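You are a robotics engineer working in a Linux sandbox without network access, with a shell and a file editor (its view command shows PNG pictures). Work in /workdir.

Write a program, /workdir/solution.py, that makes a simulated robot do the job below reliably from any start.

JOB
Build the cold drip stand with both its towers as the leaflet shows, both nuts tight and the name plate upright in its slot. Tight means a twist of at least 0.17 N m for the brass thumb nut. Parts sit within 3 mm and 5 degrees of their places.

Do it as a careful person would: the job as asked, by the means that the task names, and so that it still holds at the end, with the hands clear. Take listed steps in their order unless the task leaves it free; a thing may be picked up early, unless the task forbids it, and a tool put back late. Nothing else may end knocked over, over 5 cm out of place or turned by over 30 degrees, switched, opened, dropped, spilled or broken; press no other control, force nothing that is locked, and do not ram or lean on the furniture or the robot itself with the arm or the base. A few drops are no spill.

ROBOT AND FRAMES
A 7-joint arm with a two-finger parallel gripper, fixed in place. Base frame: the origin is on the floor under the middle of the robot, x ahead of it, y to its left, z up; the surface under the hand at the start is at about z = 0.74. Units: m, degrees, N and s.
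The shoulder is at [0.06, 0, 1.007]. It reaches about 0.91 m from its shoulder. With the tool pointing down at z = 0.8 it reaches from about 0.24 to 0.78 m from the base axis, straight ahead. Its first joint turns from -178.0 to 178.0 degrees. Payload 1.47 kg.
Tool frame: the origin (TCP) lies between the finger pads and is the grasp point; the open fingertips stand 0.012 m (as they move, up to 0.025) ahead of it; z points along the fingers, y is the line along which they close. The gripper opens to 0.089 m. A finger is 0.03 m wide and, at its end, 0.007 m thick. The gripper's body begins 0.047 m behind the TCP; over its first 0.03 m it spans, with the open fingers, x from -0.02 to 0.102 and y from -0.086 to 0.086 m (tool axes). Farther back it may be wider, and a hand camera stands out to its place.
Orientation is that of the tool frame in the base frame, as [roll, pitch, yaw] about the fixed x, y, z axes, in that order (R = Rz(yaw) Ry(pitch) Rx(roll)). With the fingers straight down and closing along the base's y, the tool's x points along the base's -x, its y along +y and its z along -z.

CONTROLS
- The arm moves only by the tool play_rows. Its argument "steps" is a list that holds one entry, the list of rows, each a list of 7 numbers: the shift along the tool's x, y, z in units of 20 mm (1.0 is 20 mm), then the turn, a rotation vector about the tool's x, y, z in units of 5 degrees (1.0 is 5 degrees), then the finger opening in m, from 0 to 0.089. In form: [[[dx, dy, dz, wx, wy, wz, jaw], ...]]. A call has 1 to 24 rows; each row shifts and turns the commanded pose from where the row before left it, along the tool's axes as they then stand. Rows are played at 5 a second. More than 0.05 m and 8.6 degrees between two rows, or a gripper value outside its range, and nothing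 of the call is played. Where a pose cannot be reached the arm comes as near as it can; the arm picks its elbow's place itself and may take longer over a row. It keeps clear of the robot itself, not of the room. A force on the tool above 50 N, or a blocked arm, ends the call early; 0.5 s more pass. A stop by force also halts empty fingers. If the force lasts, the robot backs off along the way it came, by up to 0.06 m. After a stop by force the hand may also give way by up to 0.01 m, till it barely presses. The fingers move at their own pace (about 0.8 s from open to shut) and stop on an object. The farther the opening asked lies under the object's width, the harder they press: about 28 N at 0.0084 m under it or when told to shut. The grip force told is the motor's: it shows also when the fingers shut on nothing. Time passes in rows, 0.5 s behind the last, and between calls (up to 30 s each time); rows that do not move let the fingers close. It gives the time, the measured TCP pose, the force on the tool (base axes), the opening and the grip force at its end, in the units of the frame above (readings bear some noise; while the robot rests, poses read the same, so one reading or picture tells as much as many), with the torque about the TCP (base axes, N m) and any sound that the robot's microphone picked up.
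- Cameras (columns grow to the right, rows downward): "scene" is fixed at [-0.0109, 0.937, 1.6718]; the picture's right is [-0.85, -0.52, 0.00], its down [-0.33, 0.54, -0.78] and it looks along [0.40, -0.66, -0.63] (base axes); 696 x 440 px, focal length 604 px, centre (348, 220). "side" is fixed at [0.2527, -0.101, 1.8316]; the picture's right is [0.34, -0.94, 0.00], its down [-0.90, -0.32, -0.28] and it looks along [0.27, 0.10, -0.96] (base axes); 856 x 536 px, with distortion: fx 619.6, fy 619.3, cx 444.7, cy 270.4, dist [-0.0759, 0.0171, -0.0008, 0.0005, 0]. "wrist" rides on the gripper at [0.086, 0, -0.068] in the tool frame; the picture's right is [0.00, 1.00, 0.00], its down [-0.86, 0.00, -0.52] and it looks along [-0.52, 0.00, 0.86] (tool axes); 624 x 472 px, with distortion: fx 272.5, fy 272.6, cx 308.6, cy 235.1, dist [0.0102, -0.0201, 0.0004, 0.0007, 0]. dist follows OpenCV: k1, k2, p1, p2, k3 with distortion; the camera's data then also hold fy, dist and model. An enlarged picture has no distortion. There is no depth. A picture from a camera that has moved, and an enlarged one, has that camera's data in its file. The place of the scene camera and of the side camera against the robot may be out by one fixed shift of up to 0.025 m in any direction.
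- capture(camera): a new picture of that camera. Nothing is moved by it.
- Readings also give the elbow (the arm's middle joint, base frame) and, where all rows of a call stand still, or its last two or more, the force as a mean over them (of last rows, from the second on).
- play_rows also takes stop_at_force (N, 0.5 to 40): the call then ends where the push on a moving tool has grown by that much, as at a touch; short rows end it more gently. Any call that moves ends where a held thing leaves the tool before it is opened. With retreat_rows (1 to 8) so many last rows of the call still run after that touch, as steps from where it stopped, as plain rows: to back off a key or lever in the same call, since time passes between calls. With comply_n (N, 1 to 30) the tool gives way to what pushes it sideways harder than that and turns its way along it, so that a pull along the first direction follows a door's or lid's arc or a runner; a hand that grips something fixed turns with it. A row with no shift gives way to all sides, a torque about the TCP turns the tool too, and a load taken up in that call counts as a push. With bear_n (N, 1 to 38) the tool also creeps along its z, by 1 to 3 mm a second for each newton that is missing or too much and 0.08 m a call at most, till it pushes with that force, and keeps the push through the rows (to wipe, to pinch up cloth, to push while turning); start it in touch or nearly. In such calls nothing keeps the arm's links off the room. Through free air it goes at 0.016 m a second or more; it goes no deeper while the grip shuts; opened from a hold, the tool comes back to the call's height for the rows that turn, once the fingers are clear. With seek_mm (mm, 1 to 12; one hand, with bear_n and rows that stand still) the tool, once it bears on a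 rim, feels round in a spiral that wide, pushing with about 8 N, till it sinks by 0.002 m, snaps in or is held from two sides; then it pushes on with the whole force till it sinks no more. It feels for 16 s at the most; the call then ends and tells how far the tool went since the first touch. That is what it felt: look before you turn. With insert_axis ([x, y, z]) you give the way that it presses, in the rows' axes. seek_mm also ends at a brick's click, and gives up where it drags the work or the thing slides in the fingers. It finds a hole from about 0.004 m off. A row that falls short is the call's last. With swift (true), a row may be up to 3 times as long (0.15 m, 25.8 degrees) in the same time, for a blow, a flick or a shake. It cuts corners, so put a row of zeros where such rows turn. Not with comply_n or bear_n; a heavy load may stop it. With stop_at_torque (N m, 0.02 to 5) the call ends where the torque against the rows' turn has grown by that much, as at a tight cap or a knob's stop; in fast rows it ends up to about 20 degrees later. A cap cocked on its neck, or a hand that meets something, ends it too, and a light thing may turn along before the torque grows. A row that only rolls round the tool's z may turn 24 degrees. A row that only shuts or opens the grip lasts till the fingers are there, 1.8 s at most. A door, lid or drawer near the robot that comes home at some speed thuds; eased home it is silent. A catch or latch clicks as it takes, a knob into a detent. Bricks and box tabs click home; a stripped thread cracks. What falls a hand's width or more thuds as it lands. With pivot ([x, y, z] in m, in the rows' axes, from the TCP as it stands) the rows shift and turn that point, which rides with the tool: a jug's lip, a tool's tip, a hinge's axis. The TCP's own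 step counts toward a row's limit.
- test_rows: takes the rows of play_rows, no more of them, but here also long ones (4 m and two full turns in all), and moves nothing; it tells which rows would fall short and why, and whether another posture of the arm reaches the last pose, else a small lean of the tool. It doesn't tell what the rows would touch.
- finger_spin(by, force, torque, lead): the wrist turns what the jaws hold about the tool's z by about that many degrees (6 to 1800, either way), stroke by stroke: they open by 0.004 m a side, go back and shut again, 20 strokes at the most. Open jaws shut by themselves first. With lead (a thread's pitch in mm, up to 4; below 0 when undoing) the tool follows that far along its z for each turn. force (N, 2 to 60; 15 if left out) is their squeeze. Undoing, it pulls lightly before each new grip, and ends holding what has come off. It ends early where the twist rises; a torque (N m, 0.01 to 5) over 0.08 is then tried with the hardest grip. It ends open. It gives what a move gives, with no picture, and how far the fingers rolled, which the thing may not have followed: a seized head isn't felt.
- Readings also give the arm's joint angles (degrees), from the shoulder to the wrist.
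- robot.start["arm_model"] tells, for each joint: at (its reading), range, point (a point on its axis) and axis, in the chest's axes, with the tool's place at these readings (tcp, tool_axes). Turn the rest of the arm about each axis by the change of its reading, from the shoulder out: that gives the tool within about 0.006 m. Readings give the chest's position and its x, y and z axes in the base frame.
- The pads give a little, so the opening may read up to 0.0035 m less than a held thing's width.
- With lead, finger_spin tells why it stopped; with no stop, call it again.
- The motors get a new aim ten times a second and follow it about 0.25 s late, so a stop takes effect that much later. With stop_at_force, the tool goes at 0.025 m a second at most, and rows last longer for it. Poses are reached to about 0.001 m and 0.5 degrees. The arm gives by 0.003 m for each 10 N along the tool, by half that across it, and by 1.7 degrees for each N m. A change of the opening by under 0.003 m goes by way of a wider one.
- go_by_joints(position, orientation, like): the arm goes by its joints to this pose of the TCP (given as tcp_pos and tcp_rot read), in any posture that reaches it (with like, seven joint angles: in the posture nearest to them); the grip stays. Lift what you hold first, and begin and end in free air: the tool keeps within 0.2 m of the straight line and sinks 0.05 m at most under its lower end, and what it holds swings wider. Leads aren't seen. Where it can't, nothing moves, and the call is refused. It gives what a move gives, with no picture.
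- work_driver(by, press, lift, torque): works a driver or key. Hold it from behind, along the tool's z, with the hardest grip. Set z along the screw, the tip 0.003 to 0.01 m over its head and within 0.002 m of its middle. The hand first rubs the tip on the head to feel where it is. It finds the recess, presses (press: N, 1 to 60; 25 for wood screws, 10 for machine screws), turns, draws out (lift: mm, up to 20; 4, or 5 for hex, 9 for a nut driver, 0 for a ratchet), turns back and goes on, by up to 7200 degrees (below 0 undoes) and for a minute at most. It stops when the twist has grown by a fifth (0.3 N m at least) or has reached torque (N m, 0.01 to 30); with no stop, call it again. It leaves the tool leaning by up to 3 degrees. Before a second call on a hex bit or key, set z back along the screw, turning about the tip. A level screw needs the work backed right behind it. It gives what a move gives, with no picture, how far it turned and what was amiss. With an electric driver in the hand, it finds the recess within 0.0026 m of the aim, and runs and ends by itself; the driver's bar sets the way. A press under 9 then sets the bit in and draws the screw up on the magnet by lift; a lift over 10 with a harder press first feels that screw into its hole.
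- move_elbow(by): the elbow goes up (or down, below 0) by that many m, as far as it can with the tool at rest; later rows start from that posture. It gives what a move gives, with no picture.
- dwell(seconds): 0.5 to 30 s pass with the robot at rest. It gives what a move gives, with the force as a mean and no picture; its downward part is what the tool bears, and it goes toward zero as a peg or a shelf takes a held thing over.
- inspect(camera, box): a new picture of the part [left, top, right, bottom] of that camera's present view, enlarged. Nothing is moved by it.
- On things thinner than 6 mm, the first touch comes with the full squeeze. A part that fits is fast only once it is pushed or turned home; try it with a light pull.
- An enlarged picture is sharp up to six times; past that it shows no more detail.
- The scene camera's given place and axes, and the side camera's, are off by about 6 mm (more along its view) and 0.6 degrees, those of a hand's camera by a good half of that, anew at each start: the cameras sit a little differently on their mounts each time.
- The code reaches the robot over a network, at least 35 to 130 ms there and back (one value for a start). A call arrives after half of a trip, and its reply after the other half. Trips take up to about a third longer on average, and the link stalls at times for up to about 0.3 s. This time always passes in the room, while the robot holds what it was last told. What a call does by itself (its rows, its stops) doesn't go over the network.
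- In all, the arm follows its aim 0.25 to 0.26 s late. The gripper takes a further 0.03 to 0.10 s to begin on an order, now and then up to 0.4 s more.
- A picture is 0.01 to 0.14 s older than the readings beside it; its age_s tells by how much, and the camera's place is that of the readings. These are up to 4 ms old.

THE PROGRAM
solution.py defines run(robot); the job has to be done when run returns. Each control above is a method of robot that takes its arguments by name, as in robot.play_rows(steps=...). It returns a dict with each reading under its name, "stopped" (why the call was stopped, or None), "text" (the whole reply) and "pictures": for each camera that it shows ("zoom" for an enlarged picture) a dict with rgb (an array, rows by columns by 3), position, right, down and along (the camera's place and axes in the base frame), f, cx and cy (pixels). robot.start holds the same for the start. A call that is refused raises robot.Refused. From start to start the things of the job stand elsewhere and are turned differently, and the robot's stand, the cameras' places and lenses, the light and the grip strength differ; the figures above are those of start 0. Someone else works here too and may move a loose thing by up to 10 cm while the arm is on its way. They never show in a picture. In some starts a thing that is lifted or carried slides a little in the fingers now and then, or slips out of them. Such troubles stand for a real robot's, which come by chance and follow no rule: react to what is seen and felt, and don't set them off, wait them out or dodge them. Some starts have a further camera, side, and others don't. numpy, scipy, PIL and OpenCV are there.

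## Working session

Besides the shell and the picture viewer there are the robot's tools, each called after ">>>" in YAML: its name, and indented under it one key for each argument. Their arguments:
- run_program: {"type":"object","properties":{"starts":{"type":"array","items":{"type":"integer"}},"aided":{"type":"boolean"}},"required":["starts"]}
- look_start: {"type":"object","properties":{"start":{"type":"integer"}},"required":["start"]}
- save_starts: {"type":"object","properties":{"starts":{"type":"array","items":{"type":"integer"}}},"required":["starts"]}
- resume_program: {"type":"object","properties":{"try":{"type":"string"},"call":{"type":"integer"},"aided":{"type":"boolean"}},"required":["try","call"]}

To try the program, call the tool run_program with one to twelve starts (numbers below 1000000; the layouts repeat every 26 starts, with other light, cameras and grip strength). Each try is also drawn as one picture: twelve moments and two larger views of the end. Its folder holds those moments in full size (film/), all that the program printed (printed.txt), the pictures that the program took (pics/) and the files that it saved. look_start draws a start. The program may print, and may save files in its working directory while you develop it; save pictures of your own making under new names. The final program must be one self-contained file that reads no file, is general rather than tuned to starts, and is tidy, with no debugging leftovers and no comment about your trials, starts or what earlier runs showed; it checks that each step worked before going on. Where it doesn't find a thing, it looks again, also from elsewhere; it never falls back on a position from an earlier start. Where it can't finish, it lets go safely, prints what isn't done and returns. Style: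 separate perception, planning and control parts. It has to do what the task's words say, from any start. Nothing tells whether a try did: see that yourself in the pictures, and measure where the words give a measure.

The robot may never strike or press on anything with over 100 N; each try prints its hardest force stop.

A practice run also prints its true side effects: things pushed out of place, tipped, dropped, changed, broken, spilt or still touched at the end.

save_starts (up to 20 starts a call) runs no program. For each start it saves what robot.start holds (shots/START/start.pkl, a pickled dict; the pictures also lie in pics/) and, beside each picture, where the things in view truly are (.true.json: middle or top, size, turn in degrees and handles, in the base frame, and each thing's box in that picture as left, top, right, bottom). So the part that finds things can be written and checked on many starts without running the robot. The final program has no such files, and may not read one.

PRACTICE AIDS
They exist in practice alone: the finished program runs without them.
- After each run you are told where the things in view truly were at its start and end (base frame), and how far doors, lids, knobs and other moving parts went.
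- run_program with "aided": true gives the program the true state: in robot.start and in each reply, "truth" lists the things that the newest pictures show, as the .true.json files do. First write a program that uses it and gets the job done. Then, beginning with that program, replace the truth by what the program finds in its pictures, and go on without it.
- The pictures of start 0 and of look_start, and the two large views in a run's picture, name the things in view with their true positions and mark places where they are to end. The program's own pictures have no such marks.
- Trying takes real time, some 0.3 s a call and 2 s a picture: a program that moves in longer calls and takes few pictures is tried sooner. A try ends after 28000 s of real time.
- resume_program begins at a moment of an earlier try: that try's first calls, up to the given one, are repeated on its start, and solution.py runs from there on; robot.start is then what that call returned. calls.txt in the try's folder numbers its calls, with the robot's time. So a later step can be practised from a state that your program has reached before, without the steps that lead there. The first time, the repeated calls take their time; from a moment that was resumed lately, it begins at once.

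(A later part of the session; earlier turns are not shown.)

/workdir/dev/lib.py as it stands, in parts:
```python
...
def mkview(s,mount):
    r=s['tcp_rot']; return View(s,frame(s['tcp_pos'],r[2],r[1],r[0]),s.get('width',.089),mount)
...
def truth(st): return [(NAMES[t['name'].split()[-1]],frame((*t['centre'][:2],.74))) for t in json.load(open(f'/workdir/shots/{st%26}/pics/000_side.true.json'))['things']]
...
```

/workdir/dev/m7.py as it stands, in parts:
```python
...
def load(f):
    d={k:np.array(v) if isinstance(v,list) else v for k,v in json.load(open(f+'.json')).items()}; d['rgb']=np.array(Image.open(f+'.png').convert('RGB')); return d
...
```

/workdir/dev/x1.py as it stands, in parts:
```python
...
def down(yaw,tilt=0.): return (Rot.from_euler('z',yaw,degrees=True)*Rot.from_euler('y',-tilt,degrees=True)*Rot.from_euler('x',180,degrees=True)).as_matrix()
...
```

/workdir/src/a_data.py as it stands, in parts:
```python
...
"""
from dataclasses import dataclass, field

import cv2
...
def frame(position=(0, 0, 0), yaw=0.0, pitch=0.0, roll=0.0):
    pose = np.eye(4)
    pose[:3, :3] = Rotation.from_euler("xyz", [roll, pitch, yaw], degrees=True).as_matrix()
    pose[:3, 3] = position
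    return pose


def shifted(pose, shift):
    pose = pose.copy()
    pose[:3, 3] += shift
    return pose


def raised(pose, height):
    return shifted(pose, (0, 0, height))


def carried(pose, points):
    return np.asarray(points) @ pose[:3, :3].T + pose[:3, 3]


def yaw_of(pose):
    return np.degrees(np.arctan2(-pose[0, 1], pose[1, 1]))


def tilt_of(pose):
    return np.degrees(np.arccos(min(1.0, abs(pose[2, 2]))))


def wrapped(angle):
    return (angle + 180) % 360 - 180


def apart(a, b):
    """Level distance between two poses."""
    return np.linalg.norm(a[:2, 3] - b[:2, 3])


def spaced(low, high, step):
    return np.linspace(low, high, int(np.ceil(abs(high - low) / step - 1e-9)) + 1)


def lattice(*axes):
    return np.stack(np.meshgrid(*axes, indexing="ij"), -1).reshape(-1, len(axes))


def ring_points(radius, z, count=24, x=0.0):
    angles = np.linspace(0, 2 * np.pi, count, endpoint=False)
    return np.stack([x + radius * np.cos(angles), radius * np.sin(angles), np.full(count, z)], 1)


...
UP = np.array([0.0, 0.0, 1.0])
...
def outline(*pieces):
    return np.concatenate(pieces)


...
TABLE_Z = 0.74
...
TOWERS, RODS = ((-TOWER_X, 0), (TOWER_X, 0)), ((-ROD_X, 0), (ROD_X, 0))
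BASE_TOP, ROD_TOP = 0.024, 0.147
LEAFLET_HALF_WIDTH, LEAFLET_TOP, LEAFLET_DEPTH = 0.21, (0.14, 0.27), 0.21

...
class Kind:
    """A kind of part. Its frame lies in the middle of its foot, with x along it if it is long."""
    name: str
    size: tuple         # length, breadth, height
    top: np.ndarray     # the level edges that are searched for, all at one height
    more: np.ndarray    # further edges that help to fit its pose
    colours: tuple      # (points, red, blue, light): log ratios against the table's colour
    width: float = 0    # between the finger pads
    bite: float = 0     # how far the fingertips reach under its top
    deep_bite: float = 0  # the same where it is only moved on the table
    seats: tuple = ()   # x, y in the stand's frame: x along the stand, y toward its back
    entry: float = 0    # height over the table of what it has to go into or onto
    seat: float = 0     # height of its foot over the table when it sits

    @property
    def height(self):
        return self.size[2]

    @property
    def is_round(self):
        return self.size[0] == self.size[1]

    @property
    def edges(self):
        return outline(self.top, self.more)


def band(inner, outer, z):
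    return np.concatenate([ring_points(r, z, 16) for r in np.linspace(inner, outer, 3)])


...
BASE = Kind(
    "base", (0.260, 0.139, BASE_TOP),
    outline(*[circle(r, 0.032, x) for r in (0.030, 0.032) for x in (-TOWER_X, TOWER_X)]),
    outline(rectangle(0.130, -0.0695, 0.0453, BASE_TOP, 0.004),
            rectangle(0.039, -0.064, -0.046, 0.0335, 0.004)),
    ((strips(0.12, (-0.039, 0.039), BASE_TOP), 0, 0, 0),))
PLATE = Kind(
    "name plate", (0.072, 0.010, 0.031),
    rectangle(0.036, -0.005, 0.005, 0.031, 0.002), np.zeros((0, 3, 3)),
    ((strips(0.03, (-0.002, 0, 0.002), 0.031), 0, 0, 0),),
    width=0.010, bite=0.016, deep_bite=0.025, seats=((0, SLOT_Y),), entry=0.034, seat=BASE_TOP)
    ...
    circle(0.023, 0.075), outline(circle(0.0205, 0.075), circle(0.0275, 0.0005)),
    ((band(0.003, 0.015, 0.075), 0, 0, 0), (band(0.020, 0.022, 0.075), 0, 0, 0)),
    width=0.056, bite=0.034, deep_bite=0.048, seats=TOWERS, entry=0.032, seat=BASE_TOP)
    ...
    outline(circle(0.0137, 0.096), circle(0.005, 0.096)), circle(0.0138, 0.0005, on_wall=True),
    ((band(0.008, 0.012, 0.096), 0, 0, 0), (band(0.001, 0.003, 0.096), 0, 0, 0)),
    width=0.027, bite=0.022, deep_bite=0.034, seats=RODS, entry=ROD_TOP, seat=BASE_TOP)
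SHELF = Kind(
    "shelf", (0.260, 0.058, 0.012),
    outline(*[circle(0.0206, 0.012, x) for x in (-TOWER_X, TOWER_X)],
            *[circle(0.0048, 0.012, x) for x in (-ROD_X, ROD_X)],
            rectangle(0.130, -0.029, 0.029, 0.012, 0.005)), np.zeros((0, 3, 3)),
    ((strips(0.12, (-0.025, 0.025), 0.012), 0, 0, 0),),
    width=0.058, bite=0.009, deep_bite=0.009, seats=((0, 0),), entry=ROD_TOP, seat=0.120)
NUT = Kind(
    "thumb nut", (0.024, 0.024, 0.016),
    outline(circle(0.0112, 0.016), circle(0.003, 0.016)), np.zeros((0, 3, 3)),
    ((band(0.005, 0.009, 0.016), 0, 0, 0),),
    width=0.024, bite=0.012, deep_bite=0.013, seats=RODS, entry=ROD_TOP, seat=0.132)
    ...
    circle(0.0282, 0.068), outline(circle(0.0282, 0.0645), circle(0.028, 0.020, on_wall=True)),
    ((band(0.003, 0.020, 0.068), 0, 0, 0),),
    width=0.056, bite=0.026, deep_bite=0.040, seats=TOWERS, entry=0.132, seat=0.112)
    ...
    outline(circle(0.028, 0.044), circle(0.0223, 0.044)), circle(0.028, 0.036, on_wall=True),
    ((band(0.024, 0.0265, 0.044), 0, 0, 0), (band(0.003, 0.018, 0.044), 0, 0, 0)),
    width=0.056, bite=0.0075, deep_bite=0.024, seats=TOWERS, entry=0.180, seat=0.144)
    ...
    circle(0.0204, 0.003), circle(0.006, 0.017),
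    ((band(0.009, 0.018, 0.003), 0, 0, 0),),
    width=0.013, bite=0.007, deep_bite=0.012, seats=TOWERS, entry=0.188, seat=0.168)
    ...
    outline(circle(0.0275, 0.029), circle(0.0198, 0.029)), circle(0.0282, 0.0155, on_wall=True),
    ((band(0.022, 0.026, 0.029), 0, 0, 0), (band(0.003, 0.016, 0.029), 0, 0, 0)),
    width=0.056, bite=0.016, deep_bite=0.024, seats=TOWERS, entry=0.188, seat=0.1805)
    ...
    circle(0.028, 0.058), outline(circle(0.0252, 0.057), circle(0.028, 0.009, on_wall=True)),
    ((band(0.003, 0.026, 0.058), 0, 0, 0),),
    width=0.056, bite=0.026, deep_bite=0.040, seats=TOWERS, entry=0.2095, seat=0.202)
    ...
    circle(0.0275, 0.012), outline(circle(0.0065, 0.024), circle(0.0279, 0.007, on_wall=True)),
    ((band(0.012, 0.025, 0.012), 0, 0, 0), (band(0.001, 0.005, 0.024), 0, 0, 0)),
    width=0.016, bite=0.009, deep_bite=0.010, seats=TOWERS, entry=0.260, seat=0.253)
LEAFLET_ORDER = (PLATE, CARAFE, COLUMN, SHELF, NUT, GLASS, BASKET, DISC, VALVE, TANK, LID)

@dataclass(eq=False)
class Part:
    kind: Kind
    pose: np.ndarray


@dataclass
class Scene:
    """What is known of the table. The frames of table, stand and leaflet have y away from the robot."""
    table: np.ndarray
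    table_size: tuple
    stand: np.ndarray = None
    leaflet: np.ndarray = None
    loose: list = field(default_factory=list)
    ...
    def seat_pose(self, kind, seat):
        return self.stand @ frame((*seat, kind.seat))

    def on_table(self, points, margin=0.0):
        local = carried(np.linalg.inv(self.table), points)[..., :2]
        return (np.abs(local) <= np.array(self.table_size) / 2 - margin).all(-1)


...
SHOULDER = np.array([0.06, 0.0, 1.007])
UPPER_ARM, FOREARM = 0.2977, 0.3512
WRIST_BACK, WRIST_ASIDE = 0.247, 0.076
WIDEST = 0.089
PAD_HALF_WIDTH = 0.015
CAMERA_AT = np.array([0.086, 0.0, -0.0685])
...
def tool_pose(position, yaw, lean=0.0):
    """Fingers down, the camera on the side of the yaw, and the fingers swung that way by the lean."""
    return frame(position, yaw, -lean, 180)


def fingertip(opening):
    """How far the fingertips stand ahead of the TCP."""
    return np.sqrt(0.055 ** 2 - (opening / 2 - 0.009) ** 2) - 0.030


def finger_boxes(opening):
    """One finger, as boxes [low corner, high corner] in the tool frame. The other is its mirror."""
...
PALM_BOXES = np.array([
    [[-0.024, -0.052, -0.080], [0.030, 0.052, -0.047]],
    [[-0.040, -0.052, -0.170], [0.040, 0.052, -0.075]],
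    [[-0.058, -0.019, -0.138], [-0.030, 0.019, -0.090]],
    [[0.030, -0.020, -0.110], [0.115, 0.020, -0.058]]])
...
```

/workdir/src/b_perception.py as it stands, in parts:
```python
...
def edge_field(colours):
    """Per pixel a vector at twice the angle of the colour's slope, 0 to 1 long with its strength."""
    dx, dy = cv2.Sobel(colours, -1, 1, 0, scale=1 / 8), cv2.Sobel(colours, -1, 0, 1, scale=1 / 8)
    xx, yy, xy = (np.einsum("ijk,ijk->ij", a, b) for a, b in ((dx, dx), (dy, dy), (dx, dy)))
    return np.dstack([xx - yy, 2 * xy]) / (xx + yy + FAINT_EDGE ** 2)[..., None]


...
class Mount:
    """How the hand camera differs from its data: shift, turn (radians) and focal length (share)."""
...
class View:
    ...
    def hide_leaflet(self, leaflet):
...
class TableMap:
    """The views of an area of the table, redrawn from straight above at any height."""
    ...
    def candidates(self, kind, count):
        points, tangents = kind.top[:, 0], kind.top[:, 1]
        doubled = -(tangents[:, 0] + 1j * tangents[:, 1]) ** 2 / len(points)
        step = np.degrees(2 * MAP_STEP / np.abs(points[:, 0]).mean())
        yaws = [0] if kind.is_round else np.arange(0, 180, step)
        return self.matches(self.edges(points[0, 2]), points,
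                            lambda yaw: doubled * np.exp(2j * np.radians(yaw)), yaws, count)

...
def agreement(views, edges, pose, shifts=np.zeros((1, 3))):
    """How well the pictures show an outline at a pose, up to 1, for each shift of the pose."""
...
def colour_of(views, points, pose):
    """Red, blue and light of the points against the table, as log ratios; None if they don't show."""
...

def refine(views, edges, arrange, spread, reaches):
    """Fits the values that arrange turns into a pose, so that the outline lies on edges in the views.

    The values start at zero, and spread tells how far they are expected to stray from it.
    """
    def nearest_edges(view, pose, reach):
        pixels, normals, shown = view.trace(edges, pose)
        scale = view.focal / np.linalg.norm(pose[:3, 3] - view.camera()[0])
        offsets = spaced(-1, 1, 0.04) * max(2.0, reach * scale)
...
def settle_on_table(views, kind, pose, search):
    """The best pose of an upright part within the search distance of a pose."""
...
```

```bash
cd /workdir && python3 - <<'E'
s=open('src/a_data.py').read()
rep=[("(-0.039, 0.039), BASE_TOP), 0, 0, 0)","(-0.039, 0.039), BASE_TOP), 0.38, -0.04, -0.57)"),
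("0.002), 0.031), 0, 0, 0)","0.002), 0.031), 0.17, 0.0, 0.39)"),
("((band(0.003, 0.015, 0.075), 0, 0, 0), (band(0.020, 0.022, 0.075), 0, 0, 0))","((band(0.003, 0.015, 0.075), 0.23, -0.15, -0.32), (band(0.020, 0.022, 0.075), 0.30, -0.18, -0.38))"),
("((band(0.008, 0.012, 0.096), 0, 0, 0), (band(0.001, 0.003, 0.096), 0, 0, 0))","((band(0.008, 0.012, 0.096), 0.41, -0.17, -0.25),)"),
("(-0.025, 0.025), 0.012), 0, 0, 0)","(-0.025, 0.025), 0.012), 0.39, -0.04, -0.38)"),
("(band(0.005, 0.009, 0.016), 0, 0, 0)","(band(0.005, 0.009, 0.016), 0.32, -0.70, -0.05)"),
("(band(0.003, 0.020, 0.068), 0, 0, 0)","(band(0.003, 0.020, 0.068), 0.04, 0.04, -0.09)"),
("((band(0.024, 0.0265, 0.044), 0, 0, 0), (band(0.003, 0.018, 0.044), 0, 0, 0))","((band(0.024, 0.0265, 0.044), 0.13, 0.12, 0.20), (band(0.003, 0.018, 0.044), 0.13, 0.12, -0.79))"),
("(band(0.009, 0.018, 0.003), 0, 0, 0)","(band(0.009, 0.018, 0.003), 0.15, 0.08, 0.37)"),
("((band(0.022, 0.026, 0.029), 0, 0, 0), (band(0.003, 0.016, 0.029), 0, 0, 0))","((band(0.022, 0.026, 0.029), 0.14, 0.12, -0.70), (band(0.003, 0.016, 0.029), 0.15, 0.12, -0.90))"),
("(band(0.003, 0.026, 0.058), 0, 0, 0)","(band(0.003, 0.026, 0.058), -0.07, 0.16, -0.23)"),
("((band(0.012, 0.025, 0.012), 0, 0, 0), (band(0.001, 0.005, 0.024), 0, 0, 0))","((band(0.003, 0.025, 0.012), 0.38, -0.04, -0.62),)"),
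('''@dataclass(eq=False)
class Part:
    kind: Kind
    pose: np.ndarray
''','''@dataclass(eq=False)
class Part:
    kind: Kind
    pose: np.ndarray

    def gap_to(self, points):
        """Level distance of points from the part's footprint, below zero inside it."""
        local = np.abs(carried(np.linalg.inv(self.pose), points)[..., :2])
        if self.kind.is_round:
            return np.linalg.norm(local, axis=-1) - self.kind.size[0] / 2
        outside = local - np.array(self.kind.size[:2]) / 2
        return np.linalg.norm(np.maximum(outside, 0), axis=-1) + np.minimum(outside.max(-1), 0)
'''),
('''    @property
    def edges(self):
        return outline(self.top, self.more)
''','''    @property
    def edges(self):
        return outline(self.top, self.more)

    @cached_property
    def surface(self):
        """Points on the top and the sides of the cylinder or box around it."""
        length, breadth, height = self.size
        heights = spaced(0, height, 0.008)
        if self.is_round:
            rings = [(length / 2, z) for z in heights] + [(r, height) for r in spaced(0, length / 2, 0.008)[:-1]]
            return np.concatenate([ring_points(r, z, int(r * 800) + 1) for r, z in rings])
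        points = lattice(spaced(-length / 2, length / 2, 0.008), spaced(-breadth / 2, breadth / 2, 0.008), heights)
        return points[(np.abs(points) > np.array([length / 2, breadth / 2, height]) - 1e-6).any(1)]
'''),
("from dataclasses import dataclass, field\n","from dataclasses import dataclass, field, replace\nfrom functools import cached_property\n"),
('"base", (0.260, 0.139, BASE_TOP),','"base", (0.260, 0.115, BASE_TOP),'),
("BASE_TOP, ROD_TOP = 0.024, 0.147\n","BASE_TOP, BASE_MIDDLE_Y, ROD_TOP = 0.024, -0.012, 0.147\n"),
('''    def on_table(self''','''    def base(self):
        return Part(BASE, self.stand @ frame((0, BASE_MIDDLE_Y, 0)))

    def fixed_parts(self):
        return [self.base()] + [Part(kind, self.seat_pose(kind, seat)) for kind, seat in self.built]

    def without(self, *parts):
        return replace(self, loose=[part for part in self.loose if part not in parts])

    def on_table(self'''),
]
for a,b in rep:
    assert a in s,a
    s=s.replace(a,b)
open('src/a_data.py','w').write(s)
s=open('src/b_perception.py').read()
s=s.replace('''def refine(views''','''def colour_misfit(views, kind, pose):
    """How far the colours at a pose are from those of the kind; about 1 is usual for the right kind."""
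    misfits = []
    for points, red, blue, light in kind.colours:
        seen = colour_of(views, points, pose)
        hue_spread = 0.03 + 0.2 * np.hypot(red, blue)
        misfits.append(9.0 if seen is None else
                       np.linalg.norm((seen - (red, blue, light)) / (hue_spread, hue_spread, 0.3)))
    return np.mean(misfits)


def refine(views''')
s+='''

def rated(views, kind, pose):
    """A rough pose improved a little, and how much it looks like a part of the kind, up to 1."""
    steps = spaced(-0.0015, 0.0015, 0.00075)
    shifts = lattice(steps, steps, [0])
    scores = agreement(views, kind.edges, pose, shifts)
    pose = shifted(pose, shifts[scores.argmax()])
    return scores.max() - 0.04 * max(0.0, colour_misfit(views, kind, pose) ** 2 - 1), pose


def find_stand(table_map):
    found = [rated(table_map.views, BASE, pose @ frame(yaw=turn))
             for pose in table_map.candidates(BASE, 3) for turn in (0, 180)]
    score, pose = max(found, key=lambda item: item[0], default=(0, None))
    return pose if score > 0.4 else None


def find_parts(table_map, scene, wanted):
    """The upright loose parts on the table; wanted is a list of kinds, one for each part."""
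    found = []
    for kind in set(wanted):
        for pose in table_map.candidates(kind, 24):
            if scene.base().gap_to(pose[:3, 3]) > 0:
                found.append((*rated(table_map.views, kind, pose), kind))
    parts = []
    for score, pose, kind in sorted(found, key=lambda item: -item[0]):
        room_left = all(part.gap_to(carried(pose, kind.surface)).min() > -0.004 for part in parts)
        if score > 0.4 and room_left and sum(part.kind is kind for part in parts) < wanted.count(kind):
            parts.append(Part(kind, pose))
    return parts


def locate(view, part):
    """The exact pose of a part in a close view, or None if it isn't about where it was."""
    pose = settle_on_table([view], part.kind, part.pose, 0.008)
    score, misfit = agreement([view], part.kind.edges, pose)[0], colour_misfit([view], part.kind, pose)
    print('    locate', part.kind.name, (pose[:2, 3] * 1000).round(1), 'shift %.1f score %.2f colour %.1f' % (apart(pose, part.pose) * 1000, score, misfit))  # DEV
    return pose if score > 0.35 and misfit < 4 else None


def hold_in(view, kind, hold):
    """The pose of a held part in the tool frame: the given one, unless the view shows that it slid."""
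    pivot = frame((0, 0, fingertip(kind.width) - kind.bite / 2))

    def moved(x, z, pitch):
        return view.tool @ pivot @ frame((x, 0, z), pitch=pitch) @ np.linalg.inv(pivot) @ hold

    def best_of(xs, zs, pitches):
        offsets = lattice(xs, [0], zs)
        scores = np.array([agreement([view], kind.edges, moved(0, 0, pitch), offsets @ view.tool[:3, :3].T)
                           for pitch in pitches])
        i, j = np.unravel_index(scores.argmax(), scores.shape)
        return scores[i, j], np.array([offsets[j, 0], offsets[j, 2], pitches[i]])

    still_score, still = best_of(spaced(-0.0012, 0.0012, 0.0002), [0], [0])
    slid_score, slid = best_of(spaced(-0.008, 0.008, 0.0005), spaced(-0.004, kind.bite, 0.0005), spaced(-15, 15, 2.5))
    print('    hold still %.2f' % still_score, (still * (1000, 1000, 1)).round(1), 'slid %.2f' % slid_score, (slid * (1000, 1000, 1)).round(1))  # DEV
    if slid_score < still_score + 0.15:
        return np.linalg.inv(view.tool) @ moved(*still)
    pose = refine([view], kind.edges, lambda v: moved(*(slid + v)), (0.002, 0.002, 3), (0.0007, 0.0005))
    return np.linalg.inv(view.tool) @ pose


def seat_error(view, kind, seat):
    """How far a part is from its seat, as a shift and a tilt; None if it isn't seen near there."""
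    steps = spaced(-0.003, 0.003, 0.0005)
    shifts = lattice(steps, steps, spaced(-0.001, 0.001, 0.001))
    rough = shifted(seat, shifts[agreement([view], kind.edges, seat, shifts).argmax()])
    pivot = frame((0, 0, kind.height))
    pose = refine([view], kind.edges, lambda v: rough @ pivot @ frame(v[:3], *v[3:]) @ np.linalg.inv(pivot),
                  (0.002, 0.002, 0.001, 0.01 if kind.is_round else 2, 1, 1), (0.0007, 0.0005))
    score = agreement([view], kind.edges, pose)[0]
    print('    seat', kind.name, ((np.linalg.inv(seat) @ pose)[:3, 3] * 1000).round(1), 'tilt %.1f score %.2f' % (tilt_of(pose), score))  # DEV
    if score < 0.35:
        return None
    middle = [(0, 0, kind.height / 2)]
    return np.linalg.norm(carried(pose, middle) - carried(seat, middle)), tilt_of(pose)
'''
open('src/b_perception.py','w').write(s)
E
cat > src/c_planning.py <<'E'


# ======================================================================================
# Planning
# ======================================================================================

FINGER_PLAY = 0.016     # by how much the fingers open wider than a part
LOOK_AHEAD = 0.040      # from the TCP down to a part's top when it is looked at
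GRASP_GAP, TRAVEL_GAP = 0.005, 0.020
NEAREST, FARTHEST = 0.16, UPPER_ARM + FOREARM - 0.010
LEAFLET_SURFACE = np.array([(x, *(share * np.array(LEAFLET_TOP)))
                            for x in spaced(-LEAFLET_HALF_WIDTH, LEAFLET_HALF_WIDTH, 0.012)
                            for share in spaced(0, 1, 0.04)])


def polar(pose):
    """Distance and bearing of the tool from the shoulder, its yaw against that bearing, and its lean."""
    x, y = pose[:2, 3] - SHOULDER[:2]
    bearing = np.degrees(np.arctan2(y, x))
    yaw = yaw_of(pose) + 180
    return np.array([np.hypot(x, y), bearing, wrapped(yaw - bearing), np.degrees(np.arctan2(pose[2, 0], -pose[2, 2]))])


def from_polar(distance, bearing, twist, lean, z):
    x, y = SHOULDER[:2] + distance * np.array([np.cos(np.radians(bearing)), np.sin(np.radians(bearing))])
    return tool_pose((x, y, z), bearing + twist, lean)


def arm_joints(tool):
    """Flange, wrist and elbow for a pose of the tool, with the elbow straight up."""
    axis = tool[:3, 2]
    flange = tool[:3, 3] - WRIST_BACK * axis
    wrist, forearm = flange, (flange - SHOULDER) * (1, 1, 0)
    for _ in range(3):
        aside = forearm - (forearm @ axis) * axis
        wrist = flange - WRIST_ASIDE * aside / np.linalg.norm(aside)
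        span = wrist - SHOULDER
        level, length = np.hypot(*span[:2]), np.linalg.norm(span)
        outward = np.array([span[0], span[1], 0]) / level
        bend = np.arccos(np.clip((UPPER_ARM ** 2 + length ** 2 - FOREARM ** 2) / (2 * UPPER_ARM * length), -1, 1))
        rise = np.arctan2(span[2], level) + bend
        elbow = SHOULDER + UPPER_ARM * (np.cos(rise) * outward + np.sin(rise) * UP)
        slope = np.arctan2(wrist[2] - elbow[2], (wrist - elbow) @ outward) - FOREARM_KINK
        forearm = np.cos(slope) * outward + np.sin(slope) * UP
    return flange, wrist, elbow


def in_reach(tool):
    wrist = arm_joints(tool)[1]
    return np.linalg.norm(wrist - SHOULDER) < FARTHEST and np.linalg.norm((wrist - SHOULDER)[:2]) > NEAREST - WRIST_ASIDE


@dataclass
class Hand:
    """The fingers' opening and, if they hold one, the part's kind and its pose in the tool frame."""
    opening: float
    kind: Kind = None
    hold: np.ndarray = None


class Room:
    """All that the arm has to keep clear of, as points."""

    def __init__(self, scene):
        rods = np.concatenate([lattice([x], [y], spaced(0, ROD_TOP, 0.006)) for x, y in RODS])
        self.points = np.concatenate(
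            [carried(scene.leaflet, LEAFLET_SURFACE), carried(scene.stand, rods)]
            + [carried(part.pose, part.kind.surface) for part in scene.fixed_parts() + scene.loose]
        ).astype(np.float32)

    def gap(self, tool, hand):
        """The least distance of hand, arm and held part from the room, less what each must keep extra."""
        local = (self.points - tool[:3, 3].astype(np.float32)) @ tool[:3, :3].astype(np.float32)
        local = local[(np.abs(local) < (0.18, 0.14, 0.22)).all(1)]
        mirrored = np.abs(local) * (0, 1, 0) + local * (1, 0, 1)
        gaps = [self.box_gap(mirrored, finger_boxes(hand.opening)), self.box_gap(mirrored, PALM_BOXES) - 0.004]
        if hand.kind is not None and len(local):
            z = carried(np.linalg.inv(hand.hold), local)[:, 2]
            level = np.maximum(Part(hand.kind, hand.hold).gap_to(local), 0)
            gaps.append(np.hypot(level, np.maximum(0, np.maximum(-z, z - hand.kind.height))).min())
        flange, wrist, elbow = arm_joints(tool)
        high = self.points[self.points[:, 2] > min(wrist[2], tool[2, 3] - 0.17 * tool[2, 2]) - 0.1]
        for start, end, radius in ((tool[:3, 3] - 0.17 * tool[:3, 2], flange, 0.050), (flange, wrist, 0.060),
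                                   (wrist, elbow, 0.065)):
            share = np.clip((high - start) @ (end - start) / np.sum((end - start) ** 2), 0, 1)
            gaps.append(np.linalg.norm(high - start - share[:, None] * (end - start), axis=1).min(initial=1) - radius)
        return min(gaps)

    @staticmethod
    def box_gap(points, boxes):
        outside = np.maximum(np.maximum(boxes[:, 0] - points[:, None], points[:, None] - boxes[:, 1]), 0)
        return np.sqrt(np.einsum("ijk,ijk->ij", outside, outside).min(initial=1))

    def shaft_gap(self, tool, hand, height, least):
        """The least gap on the way straight down to a pose; the search ends once it is under least."""
        gap = np.inf
        for rise in spaced(0, height, 0.03):
            pose = raised(tool, rise)
            gap = min(gap, self.gap(pose, hand) if in_reach(pose) else -1)
            if gap < least:
                break
        return gap


@dataclass
class Grasp:
    yaw: float
    lean: float
    width: float
    bite: float

    @property
    def opening(self):
        return min(WIDEST, self.width + FINGER_PLAY)

    def tool(self, part):
        """With a lean, the part's axis passes toward the pads' lower corner."""
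        pose, lean = tool_pose((0, 0, 0), self.yaw, self.lean), np.radians(self.lean)
        tip = fingertip(self.width)
        on_axis = carried(pose, (-PAD_HALF_WIDTH * np.clip(self.lean / 50, -1, 1), 0, tip))
        drop = tip * np.cos(lean) + PAD_HALF_WIDTH * abs(np.sin(lean))
        return shifted(pose, part.pose[:3, 3] + (-on_axis[0], -on_axis[1], part.kind.height - self.bite + drop))

    def look_rise(self):
        return self.bite + LOOK_AHEAD - fingertip(self.width)


def upright_grasps(part):
    kind, bearing = part.kind, polar(part.pose)[1]
    yaws = bearing + spaced(-160, 160, 10) if kind.is_round else yaw_of(part.pose) + np.array([0, 180])
    return [Grasp(yaw, 0, kind.width, kind.bite) for yaw in yaws if abs(wrapped(yaw - bearing)) <= 160]


def leaning_grasps(part):
    """Grasps that only serve to move a part on the table. A long part turns into line as it is gripped."""
    kind, bearing = part.kind, polar(part.pose)[1]
    if kind.is_round:
        ways = [(bearing + twist, kind.width) for twist in spaced(-150, 150, 15)]
    else:
        sides = [(0, kind.width), (180, kind.width), (90, kind.size[0]), (270, kind.size[0])]
        ways = [(yaw_of(part.pose) + turn, width) for turn, width in sides if width < WIDEST - 0.012]
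    return [Grasp(yaw, lean, width, kind.deep_bite) for lean in (0, 10, -10, 20, -20, 30, -30, 38, 44, 50, 55)
            for yaw, width in ways if abs(wrapped(yaw - bearing)) <= (160 if lean <= 38 else 30)]


def best_grasp(scene, part, grasps, twist=0.0):
    """The grasp with most room, least lean and least turning of the wrist; None if none is clear."""
    room, best, least_cost = Room(scene.without(part)), None, np.inf
    for grasp in grasps:
        tool = grasp.tool(part)
        cost = abs(grasp.lean) / 15 + abs(polar(tool)[2] - twist) / 120
        if cost < least_cost:
            gap = room.shaft_gap(tool, Hand(grasp.opening), grasp.look_rise() + 0.02, GRASP_GAP)
            cost += 200 * max(0.0, 0.022 - gap)
            if gap >= GRASP_GAP and cost < least_cost:
                best, least_cost = grasp, cost
    return best


def scene_at_turn(scene, kind):
    """The scene as it will be when the second part of a kind is fetched."""
    earlier = LEAFLET_ORDER[:LEAFLET_ORDER.index(kind)]
    built = [(other, seat) for other in earlier for seat in other.seats]
    built += [(kind, seat) for seat in kind.seats if len(kind.seats) > 1]
    return replace(scene, built=built, loose=[part for part in scene.loose if part.kind not in earlier])


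def will_be_shut_in(scene, part):
    """Whether the growing stand will stand in the way of picking the part up."""
    if scene.base().gap_to(part.pose[:3, 3]) > 0.22 and polar(part.pose)[0] < polar(scene.stand)[0]:
        return False
    later = scene_at_turn(scene, part.kind)
    if best_grasp(later, part, upright_grasps(part)) is not None:
        return False
    bare = replace(later, built=[])
    now, then = (best_grasp(state, part, leaning_grasps(part)) for state in (bare, later))
    return now is not None and (then is None or then != now)


def free_spot(scene, part, grasp):
    """The tool pose at which a part can be set down so that it can be picked from above in its turn."""
    others, tool = scene.without(part), grasp.tool(part)
    hand = Hand(grasp.opening, part.kind, np.linalg.inv(tool) @ part.pose)
    half = np.array(scene.table_size) / 2
    spots = carried(scene.table, lattice(spaced(-half[0], half[0], 0.02), spaced(-half[1], half[1], 0.02), [0]))
    distances = np.linalg.norm(spots[:, :2] - SHOULDER[:2], axis=1)
    space = np.min([other.gap_to(spots) for other in others.loose + [scene.base()]], 0) - part.kind.size[0] / 2
    usable = scene.on_table(spots, part.kind.size[0] / 2 + 0.04) & (distances > 0.28) & (distances < 0.68) & (space > 0.02)
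    costs = np.linalg.norm(spots - part.pose[:3, 3], axis=1) + 6 * np.maximum(0, 0.055 - space)
    room, later = Room(others), scene_at_turn(others, part.kind)
    for spot in spots[usable][np.argsort(costs[usable])]:
        turn = polar(frame(spot))[1] - polar(part.pose)[1]
        moved = Part(part.kind, frame(spot, yaw_of(part.pose) + turn))
        release = moved.pose @ np.linalg.inv(hand.hold)
        if (room.shaft_gap(release, hand, 0.09, 0.012) >= 0.012
                and all(best_grasp(state, moved, upright_grasps(moved)) for state in (later, others))):
            return release
    return None


def blocker_of(scene, part):
    """A neighbour that can be moved and without which the part can be gripped, or None."""
    for other in sorted(scene.without(part).loose, key=lambda other: apart(other.pose, part.pose))[:8]:
        if (best_grasp(scene.without(other), part, leaning_grasps(part))
                and best_grasp(scene, other, leaning_grasps(other))):
            return other
    return None


def route(room, start, goal, hand, floor):
    """Legs of poses from start to goal: up, round the shoulder over all that is in the way, and down.

    Between the first leg and the last the TCP stays above the floor. Without a room, that is all.
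    """
    first, last = polar(start), polar(goal)
    change = np.abs(last - first)
    level = np.hypot(change[0], np.radians(change[1]) * max(first[0], last[0]))
    count = int(max(level / 0.025, (change[1] + change[2]) / 8, change[3] / 4)) + 2
    stations = np.linspace(first, last, count)
    needed = np.full(count, max(floor, min(start[2, 3], goal[2, 3])))
    needed[0], needed[-1] = max(needed[0], start[2, 3]), max(needed[-1], goal[2, 3])
    cleared = {}

    def pose_at(index, z):
        distance, *rest = stations[index]
        while distance > 0.4 and not in_reach(from_polar(distance, *rest, z)):
            distance -= 0.004
        return from_polar(distance, *rest, z)

    def is_clear(index, z):
        if (index, z) not in cleared:
            cleared[index, z] = room is None or room.gap(pose_at(index, z), hand) >= TRAVEL_GAP
        return cleared[index, z]

    for _ in range(60):
        heights = ndimage.maximum_filter1d(needed, 3)
        heights = np.minimum(np.maximum.accumulate(heights), np.maximum.accumulate(heights[::-1])[::-1])
        heights = (heights - 0.03 * np.abs(np.arange(count)[:, None] - np.arange(count))).max(1)
        low = np.array([not is_clear(index, z) for index, z in enumerate(heights)])
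        if not low.any():
            poses = [pose_at(index, z) for index, z in enumerate(heights)]
            return [start, poses[0]], poses, [poses[-1], goal]
        needed[low] = heights[low] + 0.01
    return None


def survey_poses(scene, offset):
    """Poses from which the hand camera sees the whole table, shifted along it by the offset."""
    length = scene.table_size[0]
    along = np.array([-1, -1 / 3, 1 / 3, 1]) * length / 3 + offset
    spots = [(x, -0.18) for x in along] + [(x, 0.08) for x in along[::-1]]
    poses = []
    for spot in spots:
        distance, bearing = polar(scene.table @ frame((*spot, 0)))[:2]
        reachable = np.clip(distance, 0.42, 0.76)
        lean = 15 + np.degrees(np.arctan2(distance - reachable, 0.43))
        poses.append(from_polar(reachable, bearing, 0, lean, TABLE_Z + 0.43) @ frame(-CAMERA_AT))
    return poses
E
python3 - <<'E'
s=open('/workdir/src/a_data.py').read()
s=s.replace("UPPER_ARM, FOREARM = 0.2977, 0.3512\n","UPPER_ARM, FOREARM, FOREARM_KINK = 0.2977, 0.3512, np.radians(12.75)\n")
open('/workdir/src/a_data.py','w').write(s)
s=open('/workdir/src/c_planning.py').read()
s=s.replace("    yaw = yaw_of(pose) + 180\n","    yaw = np.degrees(np.arctan2(pose[1, 1], pose[0, 1])) + 90\n")
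open('/workdir/src/c_planning.py','w').write(s)
E
cat > dev/p4.py <<'E'
exec(open('/workdir/dev/lib.py').read())
print(polar(tool_pose((.5,.2,.8),70,25)))
cal=pickle.load(open('dev/cal008.pkl','rb')); out={}
for st in range(6):
    S=[s for s in pickle.load(open(f'runs/008_start{st}/shots.pkl','rb'))['shots'] if s['tag']=='zoom']
    table,size,L,stand,err=cal[st]; m=Mount(err); V=[mkview(s,m) for s in S]
    for v in V: v.hide_leaflet(L)
    sc=Scene(table,size,stand,L); t0=time.time()
    sc.loose=find_parts(TableMap(V,table,size),sc,[k for k in LEAFLET_ORDER for _ in k.seats])
    print(st,len(sc.loose),'t %.0f'%(time.time()-t0),'max err %.1f'%(1000*max(min(apart(p.pose,q) for p in sc.loose if p.kind is k) for k,q in truth(st))),[(p.kind.name,round(polar(p.pose)[0],2)) for p in sc.loose if p.kind in(PLATE,NUT,SHELF)])
    out[st]=(table,size,stand,L,[(p.kind.name,p.pose) for p in sc.loose])
pickle.dump(out,open('dev/scenes.pkl','wb'))
E
python3 dev/p4.py
```

```text
[ 0.48 24.44 45.56 25.  ]
0 20 t 26 max err 1.9 [('thumb nut', np.float64(0.6)), ('name plate', np.float64(0.46)), ('shelf', np.float64(0.32)), ('thumb nut', np.float64(0.27))]
1 20 t 22 max err 1.8 [('name plate', np.float64(0.58)), ('thumb nut', np.float64(0.49)), ('thumb nut', np.float64(0.58)), ('shelf', np.float64(0.33))]
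2 20 t 28 max err 1.9 [('name plate', np.float64(0.69)), ('shelf', np.float64(0.31)), ('thumb nut', np.float64(0.51)), ('thumb nut', np.float64(0.61))]
3 20 t 26 max err 2.7 [('name plate', np.float64(0.62)), ('shelf', np.float64(0.29)), ('thumb nut', np.float64(0.75)), ('thumb nut', np.float64(0.47))]
4 20 t 26 max err 3.4 [('thumb nut', np.float64(0.61)), ('thumb nut', np.float64(0.62)), ('shelf', np.float64(0.3)), ('name plate', np.float64(0.4))]
5 20 t 27 max err 2.9 [('shelf', np.float64(0.41)), ('name plate', np.float64(0.74)), ('thumb nut', np.float64(0.41)), ('thumb nut', np.float64(0.71))]
```

```bash
cd /workdir; ls; ls src dev runs; wc -l src/*
```

```text
dev
mont.py
pics
runs
shots
solution.py
src
start0
dev:
base0.py
cal008.pkl
cand.pkl
fit0.pkl
lib.py
m1.py
m10.py
m11.py
m2.py
m3.py
m4.py
m5.py
m6.py
m7.py
m8.py
m9.py
p1.py
p2.py
p3.py
p4.py
scenes.pkl
x1.py

runs:
003_start0
004_start17
005_start0
006_start0
007_start0
008_start0
008_start1
008_start2
008_start3
008_start4
008_start5
010_start0
011_start0
012_start0

src:
a_data.py
b_perception.py
c_planning.py
  307 src/a_data.py
  333 src/b_perception.py
  258 src/c_planning.py
  898 total
```

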